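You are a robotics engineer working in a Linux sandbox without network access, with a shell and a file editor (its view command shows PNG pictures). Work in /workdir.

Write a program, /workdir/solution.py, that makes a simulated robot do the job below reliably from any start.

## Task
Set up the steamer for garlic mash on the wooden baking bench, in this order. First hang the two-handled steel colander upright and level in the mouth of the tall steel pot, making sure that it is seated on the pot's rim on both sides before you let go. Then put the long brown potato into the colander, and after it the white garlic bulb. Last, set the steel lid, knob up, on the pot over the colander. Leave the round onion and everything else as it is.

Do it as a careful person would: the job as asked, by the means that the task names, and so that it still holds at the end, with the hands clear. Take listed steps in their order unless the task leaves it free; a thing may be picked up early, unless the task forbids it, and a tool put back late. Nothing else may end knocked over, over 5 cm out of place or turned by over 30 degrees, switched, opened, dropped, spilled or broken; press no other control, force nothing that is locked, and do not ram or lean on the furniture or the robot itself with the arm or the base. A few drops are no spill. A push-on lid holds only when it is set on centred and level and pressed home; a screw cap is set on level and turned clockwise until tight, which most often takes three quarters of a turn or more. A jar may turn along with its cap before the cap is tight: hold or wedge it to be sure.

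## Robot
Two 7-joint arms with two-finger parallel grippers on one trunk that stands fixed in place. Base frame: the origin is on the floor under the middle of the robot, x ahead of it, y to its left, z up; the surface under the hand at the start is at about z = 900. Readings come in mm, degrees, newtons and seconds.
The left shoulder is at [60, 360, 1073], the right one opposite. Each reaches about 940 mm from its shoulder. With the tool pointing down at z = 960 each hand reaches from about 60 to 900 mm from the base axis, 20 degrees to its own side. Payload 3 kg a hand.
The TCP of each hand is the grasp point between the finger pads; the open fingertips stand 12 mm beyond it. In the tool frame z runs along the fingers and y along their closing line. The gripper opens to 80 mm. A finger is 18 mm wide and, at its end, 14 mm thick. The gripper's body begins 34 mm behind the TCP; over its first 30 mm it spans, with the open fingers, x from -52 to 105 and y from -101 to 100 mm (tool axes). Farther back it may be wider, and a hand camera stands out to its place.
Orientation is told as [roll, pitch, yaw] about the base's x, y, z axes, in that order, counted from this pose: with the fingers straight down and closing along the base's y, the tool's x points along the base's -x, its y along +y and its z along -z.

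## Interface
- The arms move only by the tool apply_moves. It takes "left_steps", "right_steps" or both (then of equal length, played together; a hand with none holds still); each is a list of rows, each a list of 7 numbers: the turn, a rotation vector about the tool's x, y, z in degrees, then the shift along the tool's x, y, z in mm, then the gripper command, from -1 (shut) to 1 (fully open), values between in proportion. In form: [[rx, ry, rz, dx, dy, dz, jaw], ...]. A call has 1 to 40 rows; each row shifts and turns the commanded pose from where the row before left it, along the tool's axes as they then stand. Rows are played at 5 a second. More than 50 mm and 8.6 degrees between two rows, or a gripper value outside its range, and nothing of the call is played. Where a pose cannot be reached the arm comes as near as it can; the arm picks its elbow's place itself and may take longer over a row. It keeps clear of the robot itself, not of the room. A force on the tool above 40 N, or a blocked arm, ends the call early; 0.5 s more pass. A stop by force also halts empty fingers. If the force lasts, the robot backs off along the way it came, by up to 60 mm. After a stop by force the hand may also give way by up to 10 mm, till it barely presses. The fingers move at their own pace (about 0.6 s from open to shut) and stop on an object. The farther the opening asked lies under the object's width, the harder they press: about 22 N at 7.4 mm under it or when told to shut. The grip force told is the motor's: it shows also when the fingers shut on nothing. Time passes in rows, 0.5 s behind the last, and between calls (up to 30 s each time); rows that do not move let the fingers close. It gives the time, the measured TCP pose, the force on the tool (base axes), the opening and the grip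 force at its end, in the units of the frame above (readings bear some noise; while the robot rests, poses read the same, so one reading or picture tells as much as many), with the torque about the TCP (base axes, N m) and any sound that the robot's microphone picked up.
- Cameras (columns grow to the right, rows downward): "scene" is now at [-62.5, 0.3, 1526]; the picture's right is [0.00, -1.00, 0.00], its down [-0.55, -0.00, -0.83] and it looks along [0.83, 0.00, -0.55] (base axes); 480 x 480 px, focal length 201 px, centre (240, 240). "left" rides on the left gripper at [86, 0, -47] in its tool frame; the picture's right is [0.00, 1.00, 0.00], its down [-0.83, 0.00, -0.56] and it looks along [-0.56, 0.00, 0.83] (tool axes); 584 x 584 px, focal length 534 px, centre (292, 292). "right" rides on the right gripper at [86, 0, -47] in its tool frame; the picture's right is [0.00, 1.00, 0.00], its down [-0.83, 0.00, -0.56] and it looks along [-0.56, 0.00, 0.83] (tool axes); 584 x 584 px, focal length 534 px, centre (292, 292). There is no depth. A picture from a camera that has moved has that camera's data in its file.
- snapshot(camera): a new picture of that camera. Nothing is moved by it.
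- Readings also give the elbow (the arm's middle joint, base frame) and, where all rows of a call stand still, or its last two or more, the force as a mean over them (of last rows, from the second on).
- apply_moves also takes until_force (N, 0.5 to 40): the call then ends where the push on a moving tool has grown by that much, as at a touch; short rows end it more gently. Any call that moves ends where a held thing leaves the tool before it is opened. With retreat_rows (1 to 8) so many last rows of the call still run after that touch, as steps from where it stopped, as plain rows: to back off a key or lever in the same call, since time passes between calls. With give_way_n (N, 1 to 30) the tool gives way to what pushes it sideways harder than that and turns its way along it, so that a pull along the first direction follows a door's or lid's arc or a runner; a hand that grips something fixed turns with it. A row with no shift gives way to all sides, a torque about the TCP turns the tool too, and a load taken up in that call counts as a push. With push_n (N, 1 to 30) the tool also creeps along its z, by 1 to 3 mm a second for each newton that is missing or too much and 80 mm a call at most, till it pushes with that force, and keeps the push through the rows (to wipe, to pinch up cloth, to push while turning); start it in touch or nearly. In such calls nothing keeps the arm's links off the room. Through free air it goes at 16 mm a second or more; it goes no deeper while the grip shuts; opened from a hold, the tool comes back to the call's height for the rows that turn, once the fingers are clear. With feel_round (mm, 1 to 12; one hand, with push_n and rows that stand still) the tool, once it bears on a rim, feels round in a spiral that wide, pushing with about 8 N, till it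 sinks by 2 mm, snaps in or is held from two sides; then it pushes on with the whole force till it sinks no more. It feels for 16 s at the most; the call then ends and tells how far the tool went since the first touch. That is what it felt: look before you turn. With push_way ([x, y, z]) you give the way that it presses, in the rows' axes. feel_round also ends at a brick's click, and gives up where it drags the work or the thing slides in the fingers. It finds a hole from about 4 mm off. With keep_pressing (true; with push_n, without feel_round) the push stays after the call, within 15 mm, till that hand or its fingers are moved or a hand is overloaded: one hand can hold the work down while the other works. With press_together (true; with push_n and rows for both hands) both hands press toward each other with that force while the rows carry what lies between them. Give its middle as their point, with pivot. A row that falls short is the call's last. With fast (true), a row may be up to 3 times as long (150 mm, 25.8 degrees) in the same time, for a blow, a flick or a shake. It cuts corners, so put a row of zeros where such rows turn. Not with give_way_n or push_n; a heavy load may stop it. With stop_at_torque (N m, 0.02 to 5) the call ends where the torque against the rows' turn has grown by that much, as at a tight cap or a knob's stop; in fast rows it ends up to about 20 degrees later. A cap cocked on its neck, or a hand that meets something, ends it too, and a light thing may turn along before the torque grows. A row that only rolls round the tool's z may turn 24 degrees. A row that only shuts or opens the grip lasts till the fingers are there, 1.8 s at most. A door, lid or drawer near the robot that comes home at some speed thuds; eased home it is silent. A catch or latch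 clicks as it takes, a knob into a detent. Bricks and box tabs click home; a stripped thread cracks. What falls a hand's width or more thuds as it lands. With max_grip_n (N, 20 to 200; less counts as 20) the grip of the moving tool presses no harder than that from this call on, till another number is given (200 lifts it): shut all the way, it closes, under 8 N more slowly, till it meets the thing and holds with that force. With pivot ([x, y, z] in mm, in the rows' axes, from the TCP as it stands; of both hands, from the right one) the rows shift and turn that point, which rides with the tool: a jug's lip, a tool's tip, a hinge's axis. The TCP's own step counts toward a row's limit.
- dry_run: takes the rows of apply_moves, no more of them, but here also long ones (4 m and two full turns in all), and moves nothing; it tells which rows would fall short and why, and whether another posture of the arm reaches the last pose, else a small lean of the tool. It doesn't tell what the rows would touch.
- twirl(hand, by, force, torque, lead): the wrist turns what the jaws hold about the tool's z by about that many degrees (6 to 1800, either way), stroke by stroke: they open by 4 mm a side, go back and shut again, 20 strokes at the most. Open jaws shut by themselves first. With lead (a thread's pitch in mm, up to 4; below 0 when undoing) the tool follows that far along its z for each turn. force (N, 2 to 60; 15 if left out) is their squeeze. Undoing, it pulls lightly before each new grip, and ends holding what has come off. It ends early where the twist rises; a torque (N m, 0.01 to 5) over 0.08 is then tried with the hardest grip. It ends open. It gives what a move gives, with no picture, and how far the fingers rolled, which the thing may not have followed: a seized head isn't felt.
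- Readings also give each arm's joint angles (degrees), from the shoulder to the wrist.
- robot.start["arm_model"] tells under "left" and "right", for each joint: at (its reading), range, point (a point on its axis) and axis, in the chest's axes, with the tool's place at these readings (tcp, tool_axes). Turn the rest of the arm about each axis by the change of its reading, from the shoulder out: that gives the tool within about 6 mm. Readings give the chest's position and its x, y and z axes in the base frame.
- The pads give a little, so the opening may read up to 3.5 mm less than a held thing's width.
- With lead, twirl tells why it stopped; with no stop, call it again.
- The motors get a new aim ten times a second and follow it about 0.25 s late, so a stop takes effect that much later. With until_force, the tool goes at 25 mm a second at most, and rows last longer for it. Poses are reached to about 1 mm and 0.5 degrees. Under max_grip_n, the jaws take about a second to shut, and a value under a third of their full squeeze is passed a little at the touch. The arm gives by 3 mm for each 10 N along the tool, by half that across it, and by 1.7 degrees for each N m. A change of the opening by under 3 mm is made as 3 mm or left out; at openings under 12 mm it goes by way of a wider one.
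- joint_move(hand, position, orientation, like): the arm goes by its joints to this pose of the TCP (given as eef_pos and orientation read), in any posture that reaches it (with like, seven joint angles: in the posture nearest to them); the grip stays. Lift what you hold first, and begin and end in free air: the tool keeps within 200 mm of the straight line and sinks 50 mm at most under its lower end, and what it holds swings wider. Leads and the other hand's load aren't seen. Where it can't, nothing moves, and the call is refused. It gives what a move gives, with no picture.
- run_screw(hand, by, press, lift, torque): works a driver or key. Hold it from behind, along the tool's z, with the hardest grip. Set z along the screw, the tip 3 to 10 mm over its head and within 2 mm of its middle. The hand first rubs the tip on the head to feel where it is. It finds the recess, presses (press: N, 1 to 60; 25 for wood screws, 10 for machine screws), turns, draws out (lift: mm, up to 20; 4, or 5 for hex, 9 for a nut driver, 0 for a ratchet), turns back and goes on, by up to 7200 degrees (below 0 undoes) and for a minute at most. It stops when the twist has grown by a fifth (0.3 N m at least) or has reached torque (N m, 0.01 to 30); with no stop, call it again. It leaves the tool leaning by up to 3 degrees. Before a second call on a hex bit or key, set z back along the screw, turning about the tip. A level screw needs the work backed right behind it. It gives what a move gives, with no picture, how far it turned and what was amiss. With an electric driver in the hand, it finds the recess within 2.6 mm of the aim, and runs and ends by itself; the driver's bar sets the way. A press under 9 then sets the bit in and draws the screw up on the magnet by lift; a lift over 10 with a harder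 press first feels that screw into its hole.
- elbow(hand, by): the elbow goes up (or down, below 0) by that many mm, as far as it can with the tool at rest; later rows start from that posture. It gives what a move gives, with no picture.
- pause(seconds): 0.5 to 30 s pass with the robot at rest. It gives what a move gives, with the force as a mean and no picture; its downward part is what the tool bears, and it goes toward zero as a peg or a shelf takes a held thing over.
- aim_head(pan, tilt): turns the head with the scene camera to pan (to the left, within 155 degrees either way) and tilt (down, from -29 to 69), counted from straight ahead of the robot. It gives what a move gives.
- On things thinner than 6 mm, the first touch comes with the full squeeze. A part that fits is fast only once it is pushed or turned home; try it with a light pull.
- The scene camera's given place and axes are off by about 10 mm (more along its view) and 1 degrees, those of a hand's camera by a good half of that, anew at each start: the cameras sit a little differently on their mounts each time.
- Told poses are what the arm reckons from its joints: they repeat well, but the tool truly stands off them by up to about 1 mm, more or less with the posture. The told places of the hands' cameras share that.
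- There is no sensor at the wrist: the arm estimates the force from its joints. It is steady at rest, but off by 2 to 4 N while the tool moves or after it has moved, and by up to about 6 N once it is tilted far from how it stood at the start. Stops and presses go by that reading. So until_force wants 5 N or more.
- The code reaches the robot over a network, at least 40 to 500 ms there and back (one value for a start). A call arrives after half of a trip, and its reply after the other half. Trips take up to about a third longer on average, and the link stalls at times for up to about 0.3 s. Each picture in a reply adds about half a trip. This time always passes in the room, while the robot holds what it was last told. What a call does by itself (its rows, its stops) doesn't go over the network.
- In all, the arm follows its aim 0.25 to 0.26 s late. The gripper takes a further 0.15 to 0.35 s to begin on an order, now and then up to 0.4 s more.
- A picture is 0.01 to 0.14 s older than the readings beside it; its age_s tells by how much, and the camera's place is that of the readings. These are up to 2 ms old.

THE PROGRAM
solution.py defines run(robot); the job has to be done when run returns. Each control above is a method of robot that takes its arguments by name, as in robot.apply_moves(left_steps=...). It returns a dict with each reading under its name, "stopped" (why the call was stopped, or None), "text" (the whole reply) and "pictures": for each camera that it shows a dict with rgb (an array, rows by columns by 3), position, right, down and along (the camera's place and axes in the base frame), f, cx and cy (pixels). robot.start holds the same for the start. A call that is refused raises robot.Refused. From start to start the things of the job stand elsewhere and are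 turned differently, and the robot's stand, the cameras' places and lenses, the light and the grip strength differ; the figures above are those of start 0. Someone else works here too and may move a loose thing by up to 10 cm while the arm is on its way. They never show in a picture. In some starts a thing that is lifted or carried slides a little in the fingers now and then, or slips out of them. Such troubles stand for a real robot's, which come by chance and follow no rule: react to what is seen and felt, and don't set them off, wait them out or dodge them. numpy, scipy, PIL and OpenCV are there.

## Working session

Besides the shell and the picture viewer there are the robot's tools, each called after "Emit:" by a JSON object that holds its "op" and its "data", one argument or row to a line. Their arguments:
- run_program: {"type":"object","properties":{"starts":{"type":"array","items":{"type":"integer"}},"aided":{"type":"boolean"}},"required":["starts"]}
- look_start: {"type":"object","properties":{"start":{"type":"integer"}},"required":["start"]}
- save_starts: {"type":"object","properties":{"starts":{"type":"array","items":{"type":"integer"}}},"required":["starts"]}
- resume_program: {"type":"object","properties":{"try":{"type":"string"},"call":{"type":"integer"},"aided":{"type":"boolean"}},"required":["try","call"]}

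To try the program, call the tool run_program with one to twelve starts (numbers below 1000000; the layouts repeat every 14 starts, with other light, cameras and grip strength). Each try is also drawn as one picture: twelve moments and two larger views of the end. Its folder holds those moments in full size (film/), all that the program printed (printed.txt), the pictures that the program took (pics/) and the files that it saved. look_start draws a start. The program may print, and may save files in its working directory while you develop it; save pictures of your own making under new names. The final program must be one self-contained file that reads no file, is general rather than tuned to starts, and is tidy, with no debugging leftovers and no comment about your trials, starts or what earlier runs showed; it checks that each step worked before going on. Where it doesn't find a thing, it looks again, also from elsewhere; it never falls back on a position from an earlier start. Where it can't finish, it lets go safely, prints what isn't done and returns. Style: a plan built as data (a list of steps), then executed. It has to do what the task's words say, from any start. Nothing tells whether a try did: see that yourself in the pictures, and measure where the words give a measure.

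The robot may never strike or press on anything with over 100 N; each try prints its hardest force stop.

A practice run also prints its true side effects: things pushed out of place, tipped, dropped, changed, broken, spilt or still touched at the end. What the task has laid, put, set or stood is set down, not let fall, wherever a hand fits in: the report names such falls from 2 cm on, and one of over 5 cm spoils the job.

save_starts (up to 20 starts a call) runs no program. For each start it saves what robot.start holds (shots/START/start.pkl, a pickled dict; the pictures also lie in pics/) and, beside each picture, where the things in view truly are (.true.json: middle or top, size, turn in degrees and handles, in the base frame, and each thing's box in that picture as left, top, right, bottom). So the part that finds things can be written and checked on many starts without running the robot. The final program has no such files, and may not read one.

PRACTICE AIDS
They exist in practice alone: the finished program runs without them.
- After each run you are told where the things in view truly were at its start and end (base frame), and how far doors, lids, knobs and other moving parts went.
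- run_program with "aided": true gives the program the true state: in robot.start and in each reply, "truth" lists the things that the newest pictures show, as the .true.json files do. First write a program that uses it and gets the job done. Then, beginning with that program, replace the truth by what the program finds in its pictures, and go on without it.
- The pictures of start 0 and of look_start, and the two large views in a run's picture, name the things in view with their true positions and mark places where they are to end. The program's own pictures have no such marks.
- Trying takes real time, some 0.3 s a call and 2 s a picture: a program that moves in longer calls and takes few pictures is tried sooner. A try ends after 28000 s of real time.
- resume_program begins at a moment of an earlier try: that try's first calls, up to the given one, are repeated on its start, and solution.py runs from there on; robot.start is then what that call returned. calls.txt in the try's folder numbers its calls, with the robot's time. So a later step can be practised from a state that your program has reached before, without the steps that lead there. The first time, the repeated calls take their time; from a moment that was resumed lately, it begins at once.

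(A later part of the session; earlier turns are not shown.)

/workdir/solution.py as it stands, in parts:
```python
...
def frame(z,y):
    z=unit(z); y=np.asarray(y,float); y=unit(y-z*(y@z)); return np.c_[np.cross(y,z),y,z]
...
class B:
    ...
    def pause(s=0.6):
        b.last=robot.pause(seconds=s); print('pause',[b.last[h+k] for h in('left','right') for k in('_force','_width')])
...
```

View /tmp/a.png

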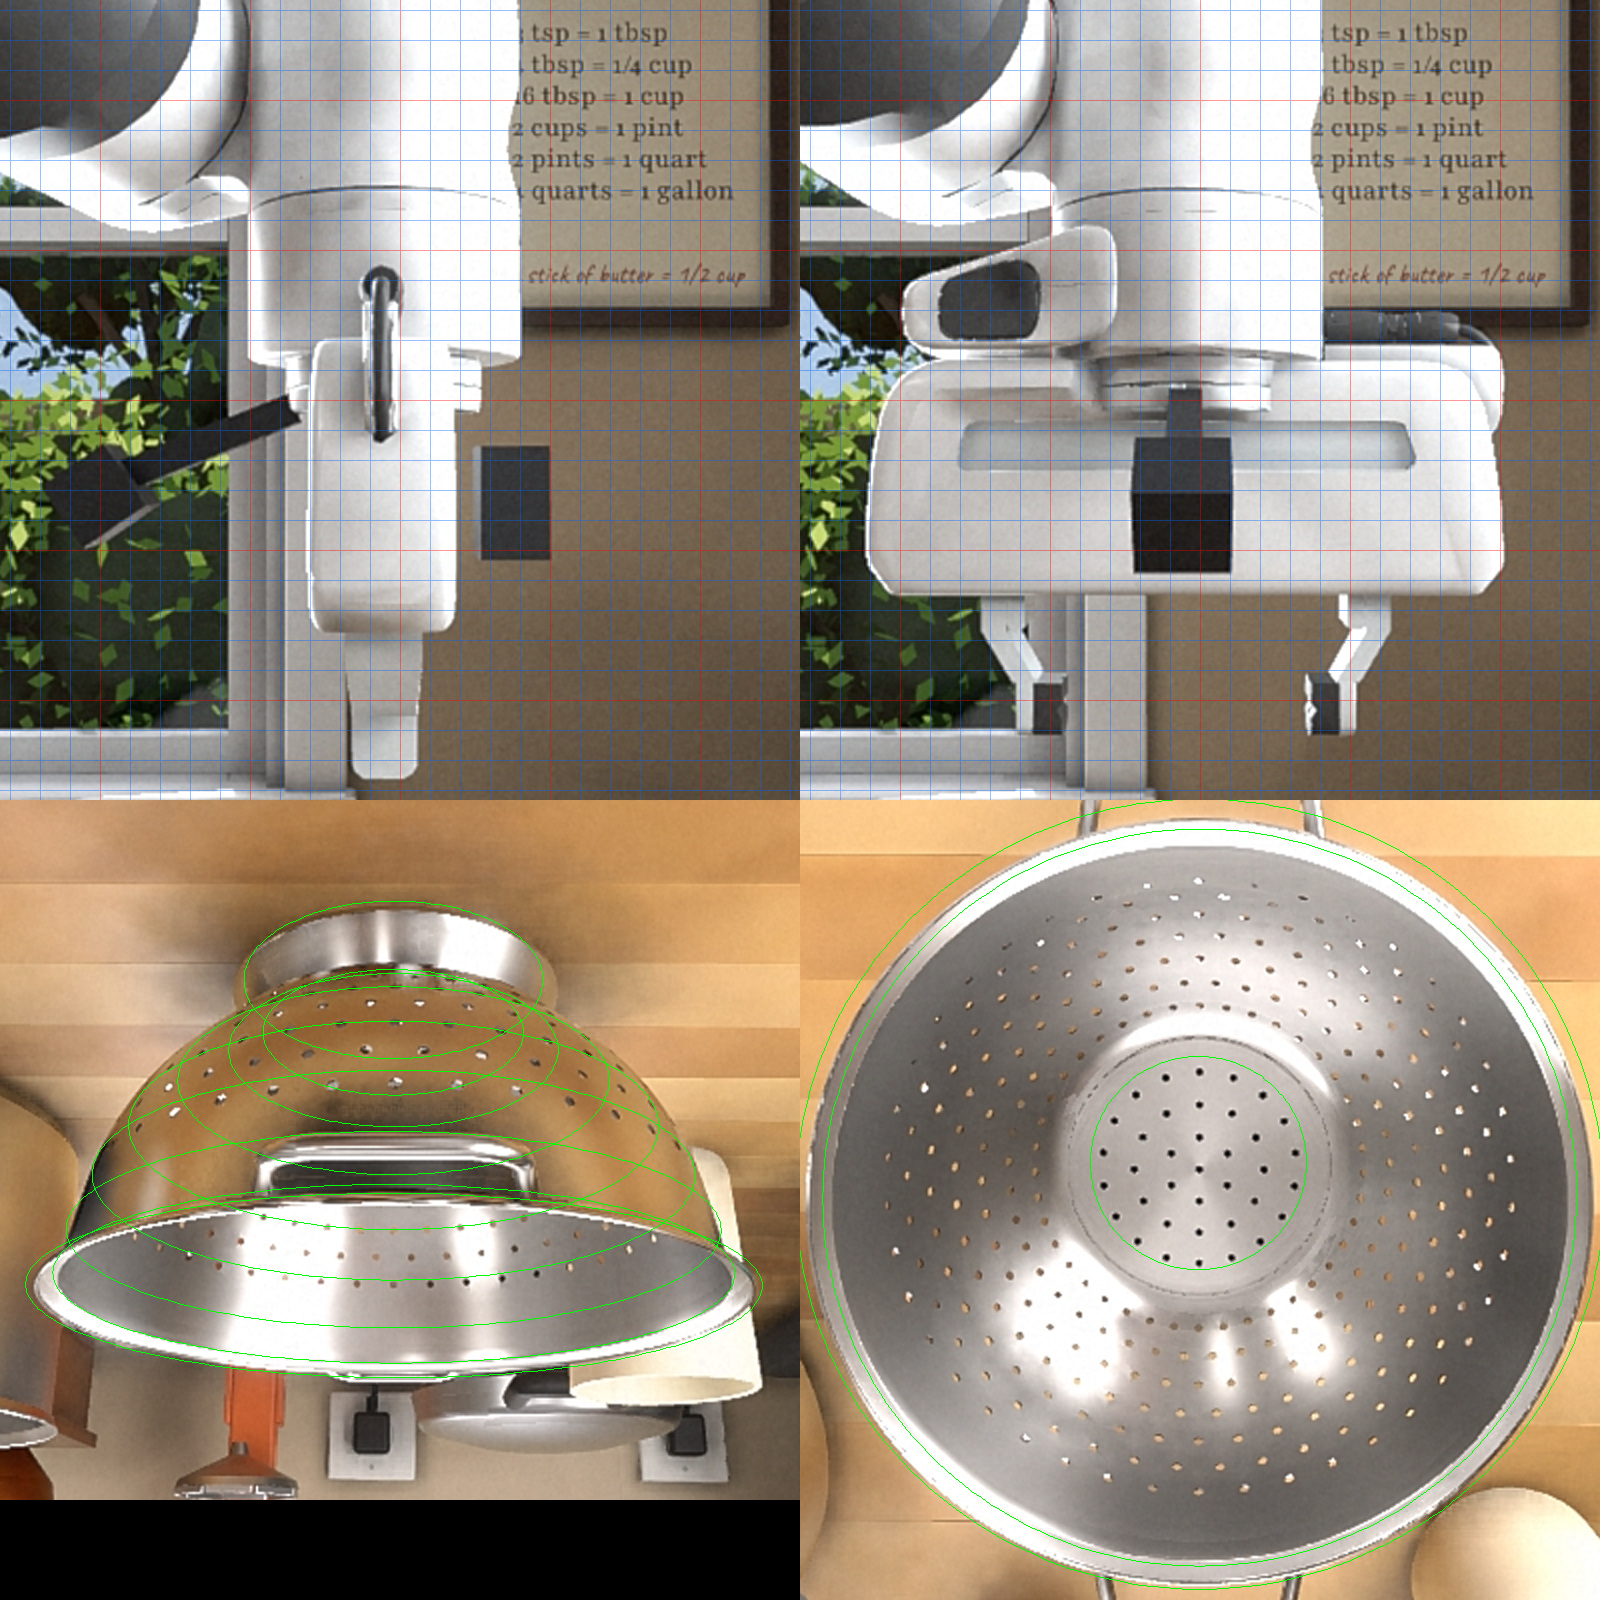

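```bash
cd /workdir; cat > dev/p1.py <<'E'
"""Set up a steamer: hang the colander in the pot, put in the potato and the garlic, set the lid on.

Lengths are in mm, angles in degrees, forces in N, all in the robot's base frame.
"""
from dataclasses import dataclass, replace
from functools import cached_property
from itertools import product

import cv2
import numpy as np
from scipy.optimize import least_squares
from scipy.spatial.transform import Rotation

HANDS = ("left", "right")
SIDE = {"left": 1.0, "right": -1.0}
OTHER = {"left": "right", "right": "left"}
UP = np.array([0.0, 0.0, 1.0])
BENCH = 900.0


class Trouble(Exception):
    """A step did not go as planned."""


# ---------------------------------------------------------------- geometry

def unit(vector):
    vector = np.asarray(vector, float)
    return vector / (np.linalg.norm(vector, axis=-1, keepdims=True) + 1e-12)


def heading(angle):
    """The level unit vector(s) at this angle from the base's x."""
    angle = np.radians(angle)
    return np.stack([np.cos(angle), np.sin(angle), np.zeros_like(angle)], -1)


def bearing(vector):
    return float(np.degrees(np.arctan2(vector[1], vector[0])))


def wrap(angle, period=360.0):
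    return (angle + period / 2) % period - period / 2


def at_height(point, z):
    return np.array([point[0], point[1], z], float)


def apart(a, b):
    """The distance of two points as seen from above."""
    return float(np.hypot(a[0] - b[0], a[1] - b[1]))


def turn_z(angle):
    return Rotation.from_euler("z", angle, degrees=True).as_matrix()


def grid(*values):
    return np.array(list(product(*values)), float)


FINGERS_DOWN = np.diag([-1.0, 1.0, -1.0])


def leaning(lean):
    return Rotation.from_rotvec([lean[1], -lean[0], 0.0], degrees=True).as_matrix()


@dataclass(frozen=True, eq=False)
class Pose:
    """A tool pose. The yaw is not wrapped, so that it tells which way round the wrist is turned;
    the lean is a level vector that points the way the fingers do and is as long as their angle to the vertical."""
    pos: np.ndarray
    yaw: float
    lean: np.ndarray

    @cached_property
    def axes(self):
        return leaning(self.lean) @ turn_z(self.yaw) @ FINGERS_DOWN

    def moved(self, shift):
        return replace(self, pos=self.pos + shift)

    def at(self, pos):
        return replace(self, pos=np.asarray(pos, float))

    def at_height(self, z):
        return self.at(at_height(self.pos, z))

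    def backed(self, distance):
        return self.moved(-distance * self.axes[:, 2])

    def swung(self, centre, angle):
        """This pose, turned about the vertical through centre."""
        turn = turn_z(angle)
        return Pose(centre + turn @ (self.pos - centre), self.yaw + angle, turn @ self.lean)

    def toward(self, other, part):
        return Pose(self.pos + part * (other.pos - self.pos), self.yaw + part * (other.yaw - self.yaw),
                    self.lean + part * (other.lean - self.lean))

    def place(self, points):
        """Base coordinates of points given in the tool frame."""
        return self.pos + points @ self.axes.T


def tool_pose(pos, yaw, ahead=0.0, aside=0.0):
    """A pose whose fingers lean away from the hand's camera by ahead and along their closing line by aside."""
    return Pose(np.asarray(pos, float), float(yaw), ahead * heading(yaw) + aside * heading(yaw + 90.0))


# ---------------------------------------------------------------- the arms

SHOULDER = {hand: np.array([60.0, 360.0 * SIDE[hand], 1073.0]) for hand in HANDS}
TWIST_RANGE = {"left": (-209.0, 119.0), "right": (-119.0, 209.0)}
WRIST_BEHIND, WRIST_ASIDE = 207.0, 88.0
SHORTEST_ARM, LONGEST_ARM = 250.0, 709.0
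CAMERA_AT = np.array([86.0, 0.0, -47.0])
CAMERA_PITCH = 34.0
OPEN = 80.0
HAND_BODY = np.vstack([
    grid((-19, 19), np.linspace(-94, 94, 9), (-34,)),
    grid((-19, 19), (-101, 101), (-43, -70, -100)),
    grid((-22, 22), np.linspace(-70, 70, 5), (-70, -100)),
    grid((-52,), (-16, 16), (-46, -85)),
    grid((72, 94), (-14, 14), (-37,)),
    grid((105,), (-14, 14), (-50, -68)),
    45 * heading(np.arange(0, 360, 45)) + [0, 0, -115],
    55 * heading(np.arange(0, 360, 45)) + [0, 0, -190]])


def finger_points(width):
    tips = grid((-9, 9), (width / 2, width / 2 + 14), (12, -8))
    roots = grid((-10, 10), (width / 2 + 25,), (-24,))
    one = np.vstack([tips, roots])
    return np.vstack([one, one * [1, -1, 1]])


def hand_points(width):
    return np.vstack([HAND_BODY, finger_points(width)])


def arm_bearing(hand, pose):
    return bearing(pose.pos - WRIST_BEHIND * pose.axes[:, 2] - SHOULDER[hand])


def reaches(hand, pose):
    """Whether the arm is long enough for this pose, not folded too far, and the wrist can turn that far."""
    along = pose.axes[:, 2]
    arm = pose.pos - WRIST_BEHIND * along - SHOULDER[hand]
    across = np.linalg.norm(arm - along * (arm @ along))
    length = np.hypot(arm @ along, across - WRIST_ASIDE)
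    spare = 14.0 + 0.7 * abs(pose.lean @ heading(bearing(arm) + 90.0))
    low, high = TWIST_RANGE[hand]
    return SHORTEST_ARM <= length <= LONGEST_ARM and low + spare <= pose.yaw - bearing(arm) <= high - spare


def rest_pose(hand):
    return tool_pose([430.0, 400.0 * SIDE[hand], 1260.0], 0.0)


class Arms:
    """Moves both arms through poses and keeps their latest readings."""

    def __init__(self, robot):
        self.robot = robot
        self.reading = robot.start
        self.opening = dict.fromkeys(HANDS, OPEN)
        self.start_posture = {hand: list(robot.start[hand + "_joint angles"]) for hand in HANDS}

    def pose(self, hand):
        axes = Rotation.from_euler("xyz", self.reading[hand + "_orientation"], degrees=True).as_matrix() @ FINGERS_DOWN
        lean = unit(at_height(axes[:, 2], 0.0)) * np.degrees(np.arccos(np.clip(-axes[2, 2], -1, 1)))
        yaw = bearing(leaning(lean).T @ axes[:, 1]) - 90.0
        pose = Pose(np.array(self.reading[hand + "_eef_pos"], float), yaw, lean)
        rough = arm_bearing(hand, pose) + SIDE[hand] * self.reading[hand + "_joint angles"][6]
        return replace(pose, yaw=rough + wrap(yaw - rough))

    def width(self, hand):
        return self.reading[hand + "_width"]

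    def force(self, hand):
        return np.array(self.reading[hand + "_force"], float)

    def _row(self, hand, start, end):
        turn = Rotation.from_matrix(start.axes.T @ end.axes).as_rotvec(degrees=True)
        shift = start.axes.T @ (end.pos - start.pos)
        return [float(value) for value in (*turn, *shift, 2 * self.opening[hand] / OPEN - 1)]

    def _rows(self, paths, step, turn):
        """Rows of at most this step and turn; the hands pass their n-th poses together."""
        here = {hand: self.pose(hand) for hand in paths}
        rows = {hand: [] for hand in paths}
        for leg in range(max(map(len, paths.values()))):
            goal = {hand: path[min(leg, len(path) - 1)] for hand, path in paths.items()}
            count = max(int(max(np.linalg.norm(goal[hand].pos - here[hand].pos) / step,
                                (abs(goal[hand].yaw - here[hand].yaw)
                                 + np.linalg.norm(goal[hand].lean - here[hand].lean)) / turn)) + 1 for hand in paths)
            for hand in paths:
                poses = [here[hand].toward(goal[hand], part) for part in np.linspace(0, 1, count + 1)]
                rows[hand] += [self._row(hand, a, b) for a, b in zip(poses, poses[1:])]
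            here = goal
        return rows

    def _play(self, rows, **options):
        for first in range(0, len(next(iter(rows.values()))), 40):
            steps = {hand + "_steps": part[first:first + 40] for hand, part in rows.items()}
            self.reading = self.robot.apply_moves(**steps, **options)
            if self.reading["stopped"]:
                break
        return self.reading["stopped"]

    def arrived(self, hand, goal, within=4.0):
        pose = self.pose(hand)
        return (np.linalg.norm(pose.pos - goal.pos) < within and abs(pose.yaw - goal.yaw) < 3.0
                and np.linalg.norm(pose.lean - goal.lean) < 3.0)

    def move(self, paths, step=40.0, turn=8.4):
        """Go through free air along each hand's list of poses."""
        stopped = self._play(self._rows(paths, step, turn))
        if stopped:
            raise Trouble(stopped)
        for hand, path in paths.items():
            if not self.arrived(hand, path[-1]):
                raise Trouble(f"the {hand} hand did not get to its place")

    def feel(self, goals, force=7.0, step=4.0):
        """Go slowly toward the goals, and tell whether a touch ended the move."""
        return bool(self._play(self._rows({hand: [goal] for hand, goal in goals.items()}, step, 2.0), until_force=force))

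    def grip(self, hands, opening):
        self.opening.update(dict.fromkeys(hands, float(np.clip(opening, 0.0, OPEN))))
        self._play({hand: [self._row(hand, self.pose(hand), self.pose(hand))] * 2 for hand in hands})

    def rest(self, seconds=0.5):
        self.reading = self.robot.pause(seconds=seconds)

    def can_follow(self, paths):
        rows = self._rows(paths, 150.0, 45.0)
        reply = self.robot.dry_run(**{hand + "_steps": part[:40] for hand, part in rows.items()})
        return "fall short" not in reply["text"]
E
cat > dev/e4.py <<'E'

def log(*a): print(*a, flush=True)
_play0=Arms._play
def _play(self,rows,**o):
    s=_play0(self,rows,**o); r=self.reading
    for h in rows: log(f"   {r['t']:.1f} {h} {r[h+'_eef_pos']} F{r[h+'_force']} w{r[h+'_width']} g{r[h+'_grasp_force']} q{[round(x) for x in r[h+'_joint angles']]} {s or ''} {r.get('sound','') or ''}")
    extra=[l for l in r['text'].split('\n') if not l.startswith(('t:','left_','right_','left joints','right joints','chest','head','stopped'))]
    if extra: log('   TEXT',extra)
    return s
Arms._play=_play
BOWL_R=np.array([0,48,58,75,90,100,106,108.5,109]); BOWL_Z=np.array([20,20,29,44,64,84,104,118,125.])
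def view_pose(target,yaw,tilt,dist):
    p=tool_pose(target,yaw,ahead=tilt-CAMERA_PITCH)
    along=heading(yaw)*np.sin(np.radians(tilt))-UP*np.cos(np.radians(tilt))
    return p.at(target-dist*along-p.axes@CAMERA_AT)
def run(robot):
    import json
    arms=Arms(robot); T={}; shots=[]
    def snap(cam,tag):
        r=robot.snapshot(camera=cam)
        for t in r['truth']:
            o=T.get(t['name'])
            if o is not None and t['name'] not in held and np.linalg.norm(np.array(o['centre'])-t['centre'])>4: log('MOVED',tag,t['name'],o['centre'],o['yaw'],'->',t['centre'],t['yaw'],t['tilt'])
            T[t['name']]=t
        shots.append(dict(cam=cam,tag=tag,truth=r['truth'],position=list(map(float,r['pictures'][cam]['position'])),pose=None if cam=='scene' else [arms.reading[cam+'_eef_pos'],arms.reading[cam+'_orientation']]))
        json.dump(shots,open('shots.json','w'))
    def C(n,z=None):
        c=np.array(T[n]['centre'],float)
        if z is not None: c[2]=z
        return c
    def show(n): t=T[n]; log('TRUE',n,t['centre'],t['yaw'],t['tilt'])
    held=set()
    for t in robot.start['truth']: T[t['name']]=t
    def best_view(h,target,yaw0=None,tilt0=10,dist=340):
        cur=arms.pose(h); best=None
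        for yaw in np.arange(-210,211,10.):
            for tilt in range(0,61,5):
                p=view_pose(target,yaw,tilt,dist)
                if p.pos[2]<1110 or not reaches(h,p): continue
                c=abs(tilt-tilt0)+(abs(yaw-cur.yaw)*.1 if yaw0 is None else abs(yaw-yaw0))
                if best is None or c<best[0]: best=(c,p,yaw,tilt)
        log('view',h,best[2:]); return best[1]
    def travel(h,goal,step=40):
        cur=arms.pose(h); z=1125
        arms.move({h:[cur.at_height(max(z,cur.pos[2])),goal.at_height(max(z,goal.pos[2])),goal]},step=step)
    for yaw,tilt,d in ((-55,25,350),(0,10,340),(55,25,350),(0,40,400)):
        arms.move({'left':[best_view('left',C('colander',1025),yaw,tilt,d)],'right':[best_view('right',C('stock pot lid',908),-yaw,tilt,d+20)]})
        snap('left','cal'); snap('right','cal')
    arms.move({'right':[best_view('right',C('potato',925),None,20,380)],'left':[rest_pose('left')]}); snap('right','survey')
    arms.move({'left':[best_view('left',C('stock pot',1046),None,30,350)],'right':[rest_pose('right')]}); snap('left','pot')
    held.add('colander')
    c=C('colander',0); yaw=wrap(T['colander']['yaw'],180)
    if abs(yaw)<60:
        for k in range(3):
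            c=C('colander',0); yaw=wrap(T['colander']['yaw'],180)
            g=tool_pose(c+heading(90+yaw)*112+UP*1024,yaw,aside=-15).backed(-11)
            travel('left',g.backed(70)); snap('left','prerim'); snap('scene','prerim')
            if apart(c,C('colander'))<4: break
        arms.grip(['left'],45); arms.move({'left':[g]},step=15); arms.grip(['left'],0)
        c2=np.array([C('stock pot')[0]-210,C('stock pot')[1]+280,0])
        path=[g.swung(c,-(90+yaw)*k).moved((c2-c)*k+UP*12) for k in np.linspace(0,1,5)]
        try:
            arms.move({'left':path},step=15,turn=5); snap('scene','turned'); show('colander')
            arms.feel({'left':path[-1].moved(-UP*14)})
        except Trouble as e: log('TROUBLE',e); snap('scene','trouble'); show('colander')
        arms.grip(['left'],45); arms.move({'left':[arms.pose('left').backed(70)]})
        snap('scene','x'); arms.move({'left':[best_view('left',C('colander',1025))]}); snap('left','colander'); show('colander')
    def hd(c,phi,z): return {h:tool_pose(at_height(c,z)+SIDE[h]*147*heading(phi),phi-90,aside=-45*SIDE[h]) for h in HANDS}
    for k in range(3):
        c=C('colander',0); phi=T['colander']['yaw']%180; g=hd(c,phi,1021)
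        arms.opening=dict.fromkeys(HANDS,40.)
        arms.move({h:[g[h].backed(60).moved(UP*70),g[h].backed(60)] for h in HANDS}); snap('left','prehandle'); snap('right','prehandle')
        if apart(c,C('colander'))<4: break
        arms.move({h:[g[h].backed(60).moved(UP*70)] for h in HANDS})
    arms.move({h:[g[h]] for h in HANDS},step=12); arms.grip(HANDS,0)
    try:
        arms.move({h:[g[h].at_height(1185)] for h in HANDS},step=18); snap('scene','lifted'); show('colander')
        for k in range(3):
            pc=C('stock pot',0)
            arms.move({h:[hd(c+(pc-c)*k,phi+(90-phi)*k,1185)[h] for k in (.25,.5,.75,1)] for h in HANDS},step=25); snap('left','overpot'); snap('right','overpot'); show('colander')
            if apart(pc,C('stock pot'))<4: break
            c=pc; phi=90
        arms.move({h:[hd(pc,90,1065)[h]] for h in HANDS},step=15)
        arms.feel(hd(pc,90,1045),step=1.5); arms.rest(); snap('left','seated'); show('colander')
    except Trouble as e: log('TROUBLE',e); snap('scene','trouble'); show('colander'); arms.rest(1); snap('left','trouble'); show('colander'); return
    arms.grip(HANDS,40); arms.move({h:[arms.pose(h).backed(70),rest_pose(h)] for h in HANDS}); arms.grip(HANDS,80)
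    snap('scene','hung'); show('colander'); held.clear()
    pc=C('colander',1057)
    arms.move({'left':[best_view('left',pc,None,30,350)]}); snap('left','hung')
    watch=view_pose(pc,-55,52,400); log(reaches('left',watch))
    arms.move({'left':[watch]}); snap('left','watch')
    def drop_in(name,z,width):
        for k in range(3):
            c=C(name,z); travel('right',best_view('right',C(name),None,10,280)); snap('right','top '+name)
            if apart(c,C(name))>4: continue
            y=T[name]['yaw']%180 if name=='potato' else 20
            if y>150: y-=180
            g=tool_pose(c,y); near=apart(c,C('stock pot'))<215
            if near and abs(wrap(y,180))<30: g=tool_pose(c+UP*3,y+25,aside=15)
            if near and abs(wrap(y,180))>60: g=tool_pose(c,90,ahead=10)
            travel('right',g.backed(75)); snap('right','pre '+name)
            if apart(c,C(name))<4: break
        held.add(name)
        arms.move({'right':[g]},step=15); arms.grip(['right'],0)
        try:
            arms.move({'right':[g.backed(60),g.backed(60).at_height(1120)]},step=25); snap('right','held '+name); show(name); log('rel',arms.pose('right').axes.T@(C(name)-arms.pose('right').pos))
            pc=C('colander',0); az=bearing(pc-SHOULDER['right'])
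            off,ah=(0,-10) if name=='potato' else (32,-25)
            for sg in (1,):
                p=tool_pose(at_height(pc,1105)+heading(az)*off,az+180,ahead=ah)
            if name=='potato': p=p.moved(-heading(az)*8)
            log('reach',reaches('right',p))
            arms.move({'right':[p]},step=30); snap('left','watch'); snap('right','over '+name); show(name); log('rel',arms.pose('right').axes.T@(C(name)-arms.pose('right').pos))
            arms.move({'right':[p.at_height(1050)]},step=20)
            arms.feel({'right':p.at_height(960)}); snap('left','low'); show(name)
            arms.grip(['right'],arms.width('right')+14)
        except Trouble as e:
            log('TROUBLE',e); snap('scene','trouble'); show(name); arms.rest(2); snap('scene','trouble'); show(name); arms.grip(['right'],80); held.clear(); return False
        arms.move({'right':[p]},step=20); arms.grip(['right'],80)
        arms.move({'right':[best_view('right',at_height(pc,1000),None,10,300)]}); snap('right','in '+name); show(name); held.clear(); return True
    drop_in('potato',932,80) or drop_in('potato',932,80)
    drop_in('garlic bulb',926,70) or drop_in('garlic bulb',926,70)
    n='stock pot lid'
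    for attempt in range(2):
        for k in range(3):
            c=C(n,954); travel('right',best_view('right',C(n,908),None,15,360)); snap('right','top lid')
            if apart(c,C(n))>4: continue
            g=tool_pose(c,0,ahead=20); travel('right',g.moved(UP*70)); snap('right','pre lid')
            if apart(c,C(n))<4: break
        held.add(n)
        arms.move({'right':[g]},step=15); arms.grip(['right'],0)
        try:
            arms.move({'right':[g.at_height(1140)]},step=20); snap('scene','held lid'); show(n)
            pc=C('colander',1140); az=bearing(pc-SHOULDER['right']); p=tool_pose(pc,az,ahead=20)
            arms.move({'right':[p]},step=25); snap('left','lid over'); show(n)
            arms.feel({'right':p.at_height(1100)},step=2.5); snap('left','lid down'); show(n)
        except Trouble as e:
            log('TROUBLE',e); snap('scene','trouble'); show(n); arms.rest(2); snap('scene','trouble'); show(n); arms.grip(['right'],80); held.clear(); continue
        arms.grip(['right'],80); arms.move({'right':[p.moved(UP*20),rest_pose('right')]}); snap('left','lid on'); show(n)
        arms.move({'left':[best_view('left',at_height(pc,1063),None,30,350)]}); snap('left','lid on'); break
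E
cat dev/p1.py dev/e4.py > solution.py
```

```text
(no output)
```

Emit:
{"op": "run_program", "data": {
  "starts": [0,5],
  "aided": true
}}

```text
start 0: the program crashed; ended at 119 s after 74 calls; force stops 1, the hardest at 56 N; side effects: stock pot is still touched; picture: runs/006_start0/film.png
truly, at the start (base frame, mm): colander middle [550.0, 280.0, 962.0], turned 0.0 degrees; stock pot middle [680.0, 0.0, 973.0], turned 0.0 degrees; potato middle [441.0, -99.0, 926.0], turned 15.0 degrees; garlic bulb middle [472.0, 29.0, 920.0], turned -58.0 degrees; stock pot lid middle [516.0, -318.0, 930.0], turned -87.0 degrees; batter jug middle [763.0, 428.0, 960.0], turned -160.0 degrees
truly, at the end (base frame, mm): colander middle [681.0, 0.0, 994.0], turned -90.0 degrees; stock pot middle [680.0, 0.0, 973.0], turned 0.0 degrees; potato middle [678.0, -2.0, 980.0], turned -145.0 degrees; garlic bulb middle [472.0, 29.0, 920.0], turned -58.0 degrees; stock pot lid middle [516.0, -318.0, 930.0], turned -87.0 degrees; bench middle drawer middle [671.0, -26.0, 744.0], slid to 0.0 (shut 0.0, open 450.0); walnut middle [751.0, -224.0, 918.0], turned -85.0 degrees; onion middle [800.0, 200.0, 933.0], turned -90.0 degrees; walnut middle [791.0, -216.0, 918.0], turned -73.0 degrees; walnut middle [750.0, -264.0, 917.0], turned -86.0 degrees; nut dish middle [770.0, -240.0, 908.0], turned -90.0 degrees
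truly, parts that move: morning pill organizer sunday lid turns from 0 (shut) to 110 (open) degrees: -0 at the start, -0 to -0 on the way, -0 at the end; bench left top drawer slides from 0 (shut) to 450 (open) mm: 0 at the start, 0 to 0 on the way, 0 at the end; bench middle drawer slides from 0 (shut) to 450 (open) mm: 0 at the start, 0 to 0 on the way, 0 at the end; waffle iron power switch turns from -12 (shut) to 12 (open) degrees: -12 at the start, -12 to -12 on the way, -12 at the end; citrus press lever turns from -75 (shut) to 8 (open) degrees: -75 at the start, -75 to -75 on the way, -75 at the end; nutcracker lever turns from -75 (shut) to 8 (open) degrees: -75 at the start, -75 to -75 on the way, -75 at the end; coffee mill drawer slides from 0 (shut) to 85 (open) mm: -0 at the start, -0 to -0 on the way, -0 at the end
 walnut [751.0, -224.0, 918.0] -85.0 -> [791.0, -216.0, 918.0] -73.0 18
MOVED low walnut [791.0, -216.0, 918.0] -73.0 -> [750.0, -264.0, 917.0] -86.0 16
TRUE potato [674.0, -3.0, 982.0] -146.0 9
   103.7 right [673.8, -3.6, 987.0] F[-0.4, -0.9, 2.7] w72.8 g0.2 q[24, 28, 6, 95, -4, 48, -178]  
   105.5 right [673.0, -4.1, 1105.3] F[0.5, -1.8, -0.6] w72.8 g0.1 q[24, 22, 8, 86, -3, 62, -178]  
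   106.9 right [672.9, -4.1, 1105.2] F[0.3, -1.8, -0.4] w79.8 g0.0 q[24, 22, 8, 86, -3, 62, -178]  
view right (np.float64(210.0), 10)
   109.0 right [675.3, -3.7, 1216.5] F[-0.2, -0.5, 2.5] w79.8 g0.1 q[22, 14, 9, 87, -3, 55, -178]  
MOVED in potato walnut [750.0, -264.0, 917.0] -86.0 -> [751.0, -224.0, 918.0] -85.0 17
MOVED in potato walnut [751.0, -224.0, 918.0] -85.0 -> [791.0, -216.0, 918.0] -73.0 18
MOVED in potato walnut [791.0, -216.0, 918.0] -73.0 -> [750.0, -264.0, 917.0] -86.0 16
TRUE potato [678.0, -1.0, 980.0] -145.0 0
view right (np.float64(210.0), 10)
   112.2 right [462.1, 24.5, 1117.7] F[-1.3, -0.8, 0.6] w79.8 g0.0 q[28, -11, 16, 132, -4, 36, -162]  
MOVED top garlic bulb walnut [750.0, -264.0, 917.0] -86.0 -> [751.0, -224.0, 918.0] -85.0 17
   119.2 right [487.6, 15.9, 1044.0] F[-2.4, -1.1, 5.7] w78.9 g0.1 q[20, 6, 18, 116, 13, 59, -13] stopped in row 29 (right hand): the force on the tool passed its limit at 56 N (the readings are from after the stop); the commanded pose is now the measured one 
   TEXT ['stops so far: 1, the hardest at 56 N']
Traceback (most recent call last):
  File "solution.py", line 364, in run
    drop_in('garlic bulb',926,70) or drop_in('garlic bulb',926,70)
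    ~~~~~~~^^^^^^^^^^^^^^^^^^^^^^
  File "solution.py", line 343, in drop_in
    travel('right',g.backed(75)); snap('right','pre '+name)
    ~~~~~~^^^^^^^^^^^^^^^^^^^^^^
  File "solution.py", line 287, in travel
    arms.move({h:[cur.at_height(max(z,cur.pos[2])),goal.at_height(max(z,goal.pos[2])),goal]},step=step)
    ~~~~~~~~~^^^^^^^^^^^^^^^^^^^^^^^^^^^^^^^^^^^^^^^^^^^^^^^^^^^^^^^^^^^^^^^^^^^^^^^^^^^^^^^^^^^^^^^^^^
  File "solution.py", line 223, in move
    raise Trouble(stopped)
<run_path>.Trouble: stopped in row 29 (right hand): the force on the tool passed its limit at 56 N (the readings are from after the stop); the commanded pose is now the measured one

start 5: the program crashed; ended at 118 s after 60 calls; force stops 0; side effects: none; picture: runs/006_start5/film.png
truly, at the start (base frame, mm): colander middle [598.0, 260.0, 962.0], turned -87.0 degrees; stock pot middle [780.0, -100.0, 973.0], turned 0.0 degrees; potato middle [546.0, -171.0, 926.0], turned -112.0 degrees; garlic bulb middle [526.0, 20.0, 920.0], turned -110.0 degrees; stock pot lid middle [579.0, -406.0, 930.0], turned -95.0 degrees
truly, at the end (base frame, mm): colander middle [779.0, -100.0, 994.0], turned -90.0 degrees; stock pot middle [780.0, -100.0, 973.0], turned 0.0 degrees; potato middle [777.0, -102.0, 980.0], turned 20.0 degrees; garlic bulb middle [526.0, 20.0, 920.0], turned -110.0 degrees; stock pot lid middle [579.0, -406.0, 930.0], turned -95.0 degrees; onion middle [900.0, 100.0, 933.0], turned -90.0 degrees
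truly, parts that move: bench left top drawer slides from 0 (shut) to 450 (open) mm: 0 at the start, 0 to 0 on the way, 0 at the end; bench middle drawer slides from 0 (shut) to 450 (open) mm: 0 at the start, 0 to 0 on the way, 0 at the end; waffle iron power switch turns from -12 (shut) to 12 (open) degrees: -12 at the start, -12 to -12 on the way, -12 at the end; nutcracker lever turns from -75 (shut) to 8 (open) degrees: -75 at the start, -75 to -75 on the way, -75 at the end; citrus press lever turns from -75 (shut) to 8 (open) degrees: -75 at the start, -75 to -75 on the way, -75 at the end; waffle iron lid turns from 0 (shut) to 105 (open) degrees: -0 at the start, -0 to -0 on the way, -0 at the end; coffee mill drawer slides from 0 (shut) to 85 (open) mm: -0 at the start, -0 to -0 on the way, -0 at the end
 [546.0, -171.0, 1114.0] -113.0 0
rel [-0.11335224 -0.27776118  6.8       ]
reach True
   92.1 right [773.2, -101.8, 1104.0] F[-0.8, 0.6, -1.0] w60.1 g28.6 q[10, 34, 15, 69, -10, 68, -176]  
TRUE potato [774.0, -103.0, 1097.0] 19.0 10
rel [-0.89393494  1.36542671  6.9581959 ]
   95.1 right [771.4, -103.4, 1050.9] F[0.6, 1.2, -0.4] w60.1 g29.2 q[10, 34, 13, 76, -8, 61, -176]  
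   99.8 right [772.9, -102.2, 987.8] F[-0.6, 0.8, -1.4] w60.1 g28.7 q[10, 38, 13, 80, -10, 54, -175] stopped in row 18 (right hand): the force on the tool changed by as much as was asked; the commanded pose now lies on the row's line, as far along as the tool got 
TRUE potato [774.0, -103.0, 982.0] 20.0 7
   102.2 right [772.9, -102.1, 988.0] F[0.1, 0.7, 0.0] w74.1 g0.0 q[10, 38, 13, 80, -10, 54, -175]  
   104.5 right [772.7, -103.1, 1105.3] F[0.8, -0.4, -0.3] w74.1 g0.0 q[10, 34, 14, 69, -9, 68, -176]  
   106.1 right [772.7, -103.1, 1104.8] F[0.5, -0.2, 0.3] w80.0 g0.1 q[10, 34, 14, 69, -9, 68, -176]  
view right (np.float64(200.0), 10)
   107.8 right [773.7, -102.4, 1217.8] F[-0.2, 0.3, 1.1] w80.0 g0.0 q[8, 25, 16, 71, -8, 61, -176]  
TRUE potato [777.0, -102.0, 980.0] 20.0 0
view right (np.float64(200.0), 10)
   111.4 right [515.2, 15.4, 1117.7] F[0.7, 0.9, -0.1] w80.0 g0.1 q[16, -5, 24, 125, -10, 38, -153]  
   118.1 right [525.3, 19.2, 1124.7] F[-1.0, -0.6, 0.2] w80.0 g0.2 q[17, 7, 24, 103, -4, 69, 8]  
   TEXT ['right hand out of reach, approached as far as the arm can: row 25 (row 25: the arm would meet the other arm; short by 0.0 mm and 6.0 degrees)']
Traceback (most recent call last):
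  File "solution.py", line 364, in run
    drop_in('garlic bulb',926,70) or drop_in('garlic bulb',926,70)
    ~~~~~~~^^^^^^^^^^^^^^^^^^^^^^
  File "solution.py", line 343, in drop_in
    travel('right',g.backed(75)); snap('right','pre '+name)
    ~~~~~~^^^^^^^^^^^^^^^^^^^^^^
  File "solution.py", line 287, in travel
    arms.move({h:[cur.at_height(max(z,cur.pos[2])),goal.at_height(max(z,goal.pos[2])),goal]},step=step)
    ~~~~~~~~~^^^^^^^^^^^^^^^^^^^^^^^^^^^^^^^^^^^^^^^^^^^^^^^^^^^^^^^^^^^^^^^^^^^^^^^^^^^^^^^^^^^^^^^^^^
  File "solution.py", line 226, in move
    raise Trouble(f"the {hand} hand did not get to its place")
<run_path>.Trouble: the right hand did not get to its place
```

```bash
cd /workdir; grep -v walnut runs/006_start0/printed.txt | cut -c1-220 | head -70; cat runs/006_start0/calls.txt | tail -5; ls runs/006_start0
```

```text
view left (np.float64(-60.0), 25)
view right (np.float64(50.0), 25)
   2.5 left [514.7, 340.9, 1282.3] F[1.7, -0.4, 0.9] w80.0 g0.0 q[5, -14, 1, 102, -7, 97, -55]  
   2.5 right [465.4, -378.6, 1183.2] F[-0.3, -1.2, 1.8] w80.0 g0.1 q[14, -25, -11, 126, -11, 85, -44]  
view left (np.float64(0.0), 10)
view right (np.float64(0.0), 10)
   5.6 left [550.4, 280.1, 1282.1] F[-0.1, 1.5, 0.9] w80.0 g0.1 q[5, 9, 4, 73, 3, 122, 9]  
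   5.6 right [512.9, -317.7, 1185.2] F[-1.9, -0.9, 0.8] w80.0 g0.0 q[11, -3, -7, 103, 1, 104, 5]  
view left (np.float64(50.0), 25)
view right (np.float64(-60.0), 25)
   8.7 left [506.0, 226.3, 1282.6] F[0.4, -0.3, 0.6] w80.0 g0.0 q[6, -13, 6, 101, 9, 96, 62]  
   8.7 right [477.6, -250.4, 1183.2] F[-0.8, -1.3, 1.1] w80.0 g0.1 q[9, -22, 2, 124, 10, 80, 69]  
MOVED cal fish oil capsule [674.0, -519.0, 908.0] -95.0 -> [695.0, -519.0, 908.0] -85.0 0
view left (np.float64(0.0), 40)
view right (np.float64(0.0), 40)
   11.7 left [383.5, 280.5, 1293.4] F[1.6, 0.0, -0.1] w80.0 g0.0 q[14, -42, 0, 125, -1, 91, 14]  
   11.7 right [336.5, -318.0, 1191.3] F[0.2, -1.5, -0.1] w80.0 g0.1 q[19, -56, -6, 148, -7, 83, 16]  
view right (np.float64(0.0), 20)
   14.8 right [384.0, -99.6, 1217.0] F[0.9, -1.4, 0.7] w80.0 g0.0 q[28, -19, 6, 115, 10, 95, 33]  
   14.8 left [428.3, 399.2, 1259.9] F[1.0, -0.1, 0.0] w80.0 g0.0 q[10, -34, -11, 122, -6, 91, 1]  
view left (np.float64(-10.0), 30)
   18.7 left [589.2, 18.1, 1296.2] F[1.2, -0.6, 0.0] w80.0 g0.0 q[26, 25, 10, 50, -3, 109, 25]  
   18.7 right [430.2, -398.0, 1259.3] F[-3.5, -1.7, 1.1] w80.0 g0.0 q[16, -34, -16, 122, -9, 91, 3]  
   23.1 left [550.7, 405.5, 1080.5] F[0.0, 0.3, 0.9] w80.0 g0.1 q[2, -8, -12, 126, 14, 65, -16]  
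MOVED prerim egg [703.0, 748.0, 925.0] -92.0 -> [756.0, 748.0, 925.0] -98.0 0
MOVED prerim egg [756.0, 748.0, 925.0] -98.0 -> [703.0, 748.0, 925.0] -92.0 0
MOVED prerim egg [703.0, 748.0, 925.0] -92.0 -> [756.0, 748.0, 925.0] -98.0 0
   25.0 left [550.7, 405.6, 1080.6] F[0.0, 0.2, 0.9] w45.0 g0.1 q[2, -8, -12, 126, 14, 65, -16]  
   26.7 left [550.2, 388.9, 1013.5] F[0.3, -0.4, 0.9] w45.0 g0.1 q[3, -4, -11, 133, 17, 55, -18]  
   28.3 left [550.3, 389.3, 1013.3] F[0.5, 0.3, 0.4] w3.4 g22.2 q[3, -4, -11, 133, 17, 54, -18]  
   34.0 left [579.6, 280.6, 1026.7] F[0.9, 1.3, -2.1] w3.4 g21.7 q[10, 7, -2, 114, 3, 74, -84]  
TRUE colander [469.0, 280.0, 977.0] -90.0 1
   35.7 left [579.8, 279.8, 1012.8] F[2.8, 1.0, 2.0] w3.2 g22.4 q[10, 8, -2, 115, 2, 72, -83]  
   37.4 left [578.8, 279.6, 1011.3] F[1.1, -0.1, 1.8] w45.4 g0.0 q[10, 8, -2, 115, 2, 72, -83]  
   38.4 left [596.7, 279.5, 1080.0] F[-0.1, -0.3, 0.6] w45.4 g0.0 q[10, 8, -2, 105, 2, 82, -83]  
view left (np.float64(-90.0), 10)
   40.5 left [468.6, 279.9, 1281.5] F[1.2, -0.5, -0.2] w45.4 g0.2 q[18, -20, 4, 110, -21, 99, -70]  
TRUE colander [468.0, 280.0, 962.0] -90.0 0
   46.3 left [466.6, 469.5, 1063.5] F[1.9, -0.9, 1.0] w40.4 g0.1 q[1, -9, -31, 132, 34, 83, -42]  
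   46.3 right [468.5, 89.9, 1064.2] F[-2.6, -0.9, 3.8] w40.0 g0.1 q[42, 2, 1, 126, 64, 35, -5]  
MOVED prehandle egg [756.0, 748.0, 925.0] -98.0 -> [703.0, 748.0, 925.0] -92.0 0
MOVED prehandle egg [703.0, 748.0, 925.0] -92.0 -> [756.0, 748.0, 925.0] -98.0 0
MOVED prehandle egg [756.0, 748.0, 925.0] -98.0 -> [703.0, 748.0, 925.0] -92.0 0
MOVED prehandle egg [703.0, 748.0, 925.0] -92.0 -> [756.0, 748.0, 925.0] -98.0 0
   48.5 left [467.9, 426.2, 1020.2] F[1.0, 0.4, 1.4] w40.4 g0.0 q[3, -9, -28, 138, 38, 75, -43]  
   48.5 right [466.7, 133.3, 1021.2] F[-1.4, -1.1, 0.6] w40.0 g0.1 q[44, 10, 4, 122, 69, 30, -8]  
   50.2 left [467.9, 426.7, 1020.6] F[1.4, 0.8, 0.7] w5.5 g22.9 q[3, -9, -28, 138, 38, 75, -43]  
   50.2 right [466.8, 133.2, 1020.7] F[-1.7, -1.4, 0.7] w5.5 g22.4 q[44, 10, 4, 122, 69, 30, -8]  
   52.9 left [468.6, 426.3, 1185.2] F[0.1, 0.6, -2.7] w5.5 g21.6 q[2, -19, -26, 125, 32, 91, -26]  
   52.9 right [468.7, 133.0, 1185.2] F[-1.1, -0.9, -0.5] w5.5 g22.0 q[43, -1, 3, 114, 48, 42, 16]  
TRUE colander [470.0, 280.0, 1127.0] -90.0 0
   57.1 left [679.8, 146.3, 1185.3] F[1.0, -1.3, -1.7] w5.5 g22.3 q[16, 12, -9, 94, 49, 74, -7]  
   57.1 right [678.0, -147.1, 1186.5] F[-1.1, 1.7, 0.3] w5.5 g22.0 q[26, 12, -20, 94, 51, 75, -8]  
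TRUE colander [680.0, 0.0, 1128.0] -90.0 0
   59.9 left [679.9, 147.0, 1065.5] F[1.2, -2.2, -1.2] w5.5 g22.0 q[16, 17, -8, 104, 54, 64, -18]  
   59.9 right [680.1, -146.2, 1065.3] F[-1.5, 1.1, 1.0] w5.5 g22.3 q[24, 17, -18, 103, 56, 66, -19]  
   63.0 left [679.8, 146.8, 1052.1] F[0.6, 0.4, 1.8] w5.5 g21.4 q[16, 18, -7, 104, 54, 63, -19] stopped in row 12 (right hand): the force on the tool changed by as much as was asked; the commanded pose now lies on the ro
   63.0 right [680.4, -146.7, 1052.4] F[-2.3, 1.3, 3.1] w5.5 g21.8 q[24, 18, -17, 104, 57, 66, -21] stopped in row 12 (right hand): the force on the tool changed by as much as was asked; the commanded pose now lies on th
TRUE colander [681.0, 0.0, 994.0] -90.0 0
   65.9 left [679.8, 147.6, 1052.0] F[0.6, 0.5, 0.8] w40.4 g0.1 q[16, 18, -7, 104, 54, 64, -19]  
   65.9 right [680.6, -147.8, 1052.2] F[-2.4, -0.5, 1.9] w40.4 g0.0 q[24, 18, -17, 104, 57, 66, -21]  
   69.5 left [432.1, 399.5, 1259.8] F[-0.1, 0.4, 0.4] w40.4 g0.0 q[5, -32, -8, 122, -4, 90, -2]  
   69.5 right [431.8, -399.7, 1259.8] F[-1.5, -1.1, 1.3] w40.4 g0.1 q[13, -33, -13, 122, -7, 91, 2]  
   71.6 left [431.2, 400.4, 1260.1] F[0.6, 0.1, 0.1] w80.0 g0.0 q[5, -33, -8, 122, -4, 90, -2]  
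   71.6 right [430.8, -400.0, 1259.9] F[-1.0, -1.3, 1.2] w80.0 g0.2 q[13, -33, -13, 122, -7, 91, 2]  
TRUE colander [681.0, 0.0, 994.0] -90.0 0
view left (np.float64(0.0), 35)
   74.7 left [566.1, -0.7, 1298.1] F[1.1, 0.3, 0.8] w80.0 g0.2 q[22, 17, 19, 64, -6, 100, 39]  
True
   77.5 left [556.2, 179.5, 1285.2] F[0.7, -0.6, -0.6] w80.0 g0.1 q[9, -14, 6, 107, 14, 74, -42]  
70 109.0 s apply_moves
71 109.1 s snapshot
72 112.2 s apply_moves
73 112.4 s snapshot
74 119.2 s apply_moves
calls.txt
film
film.png
pics
printed.txt
shots.json
solution.py
```

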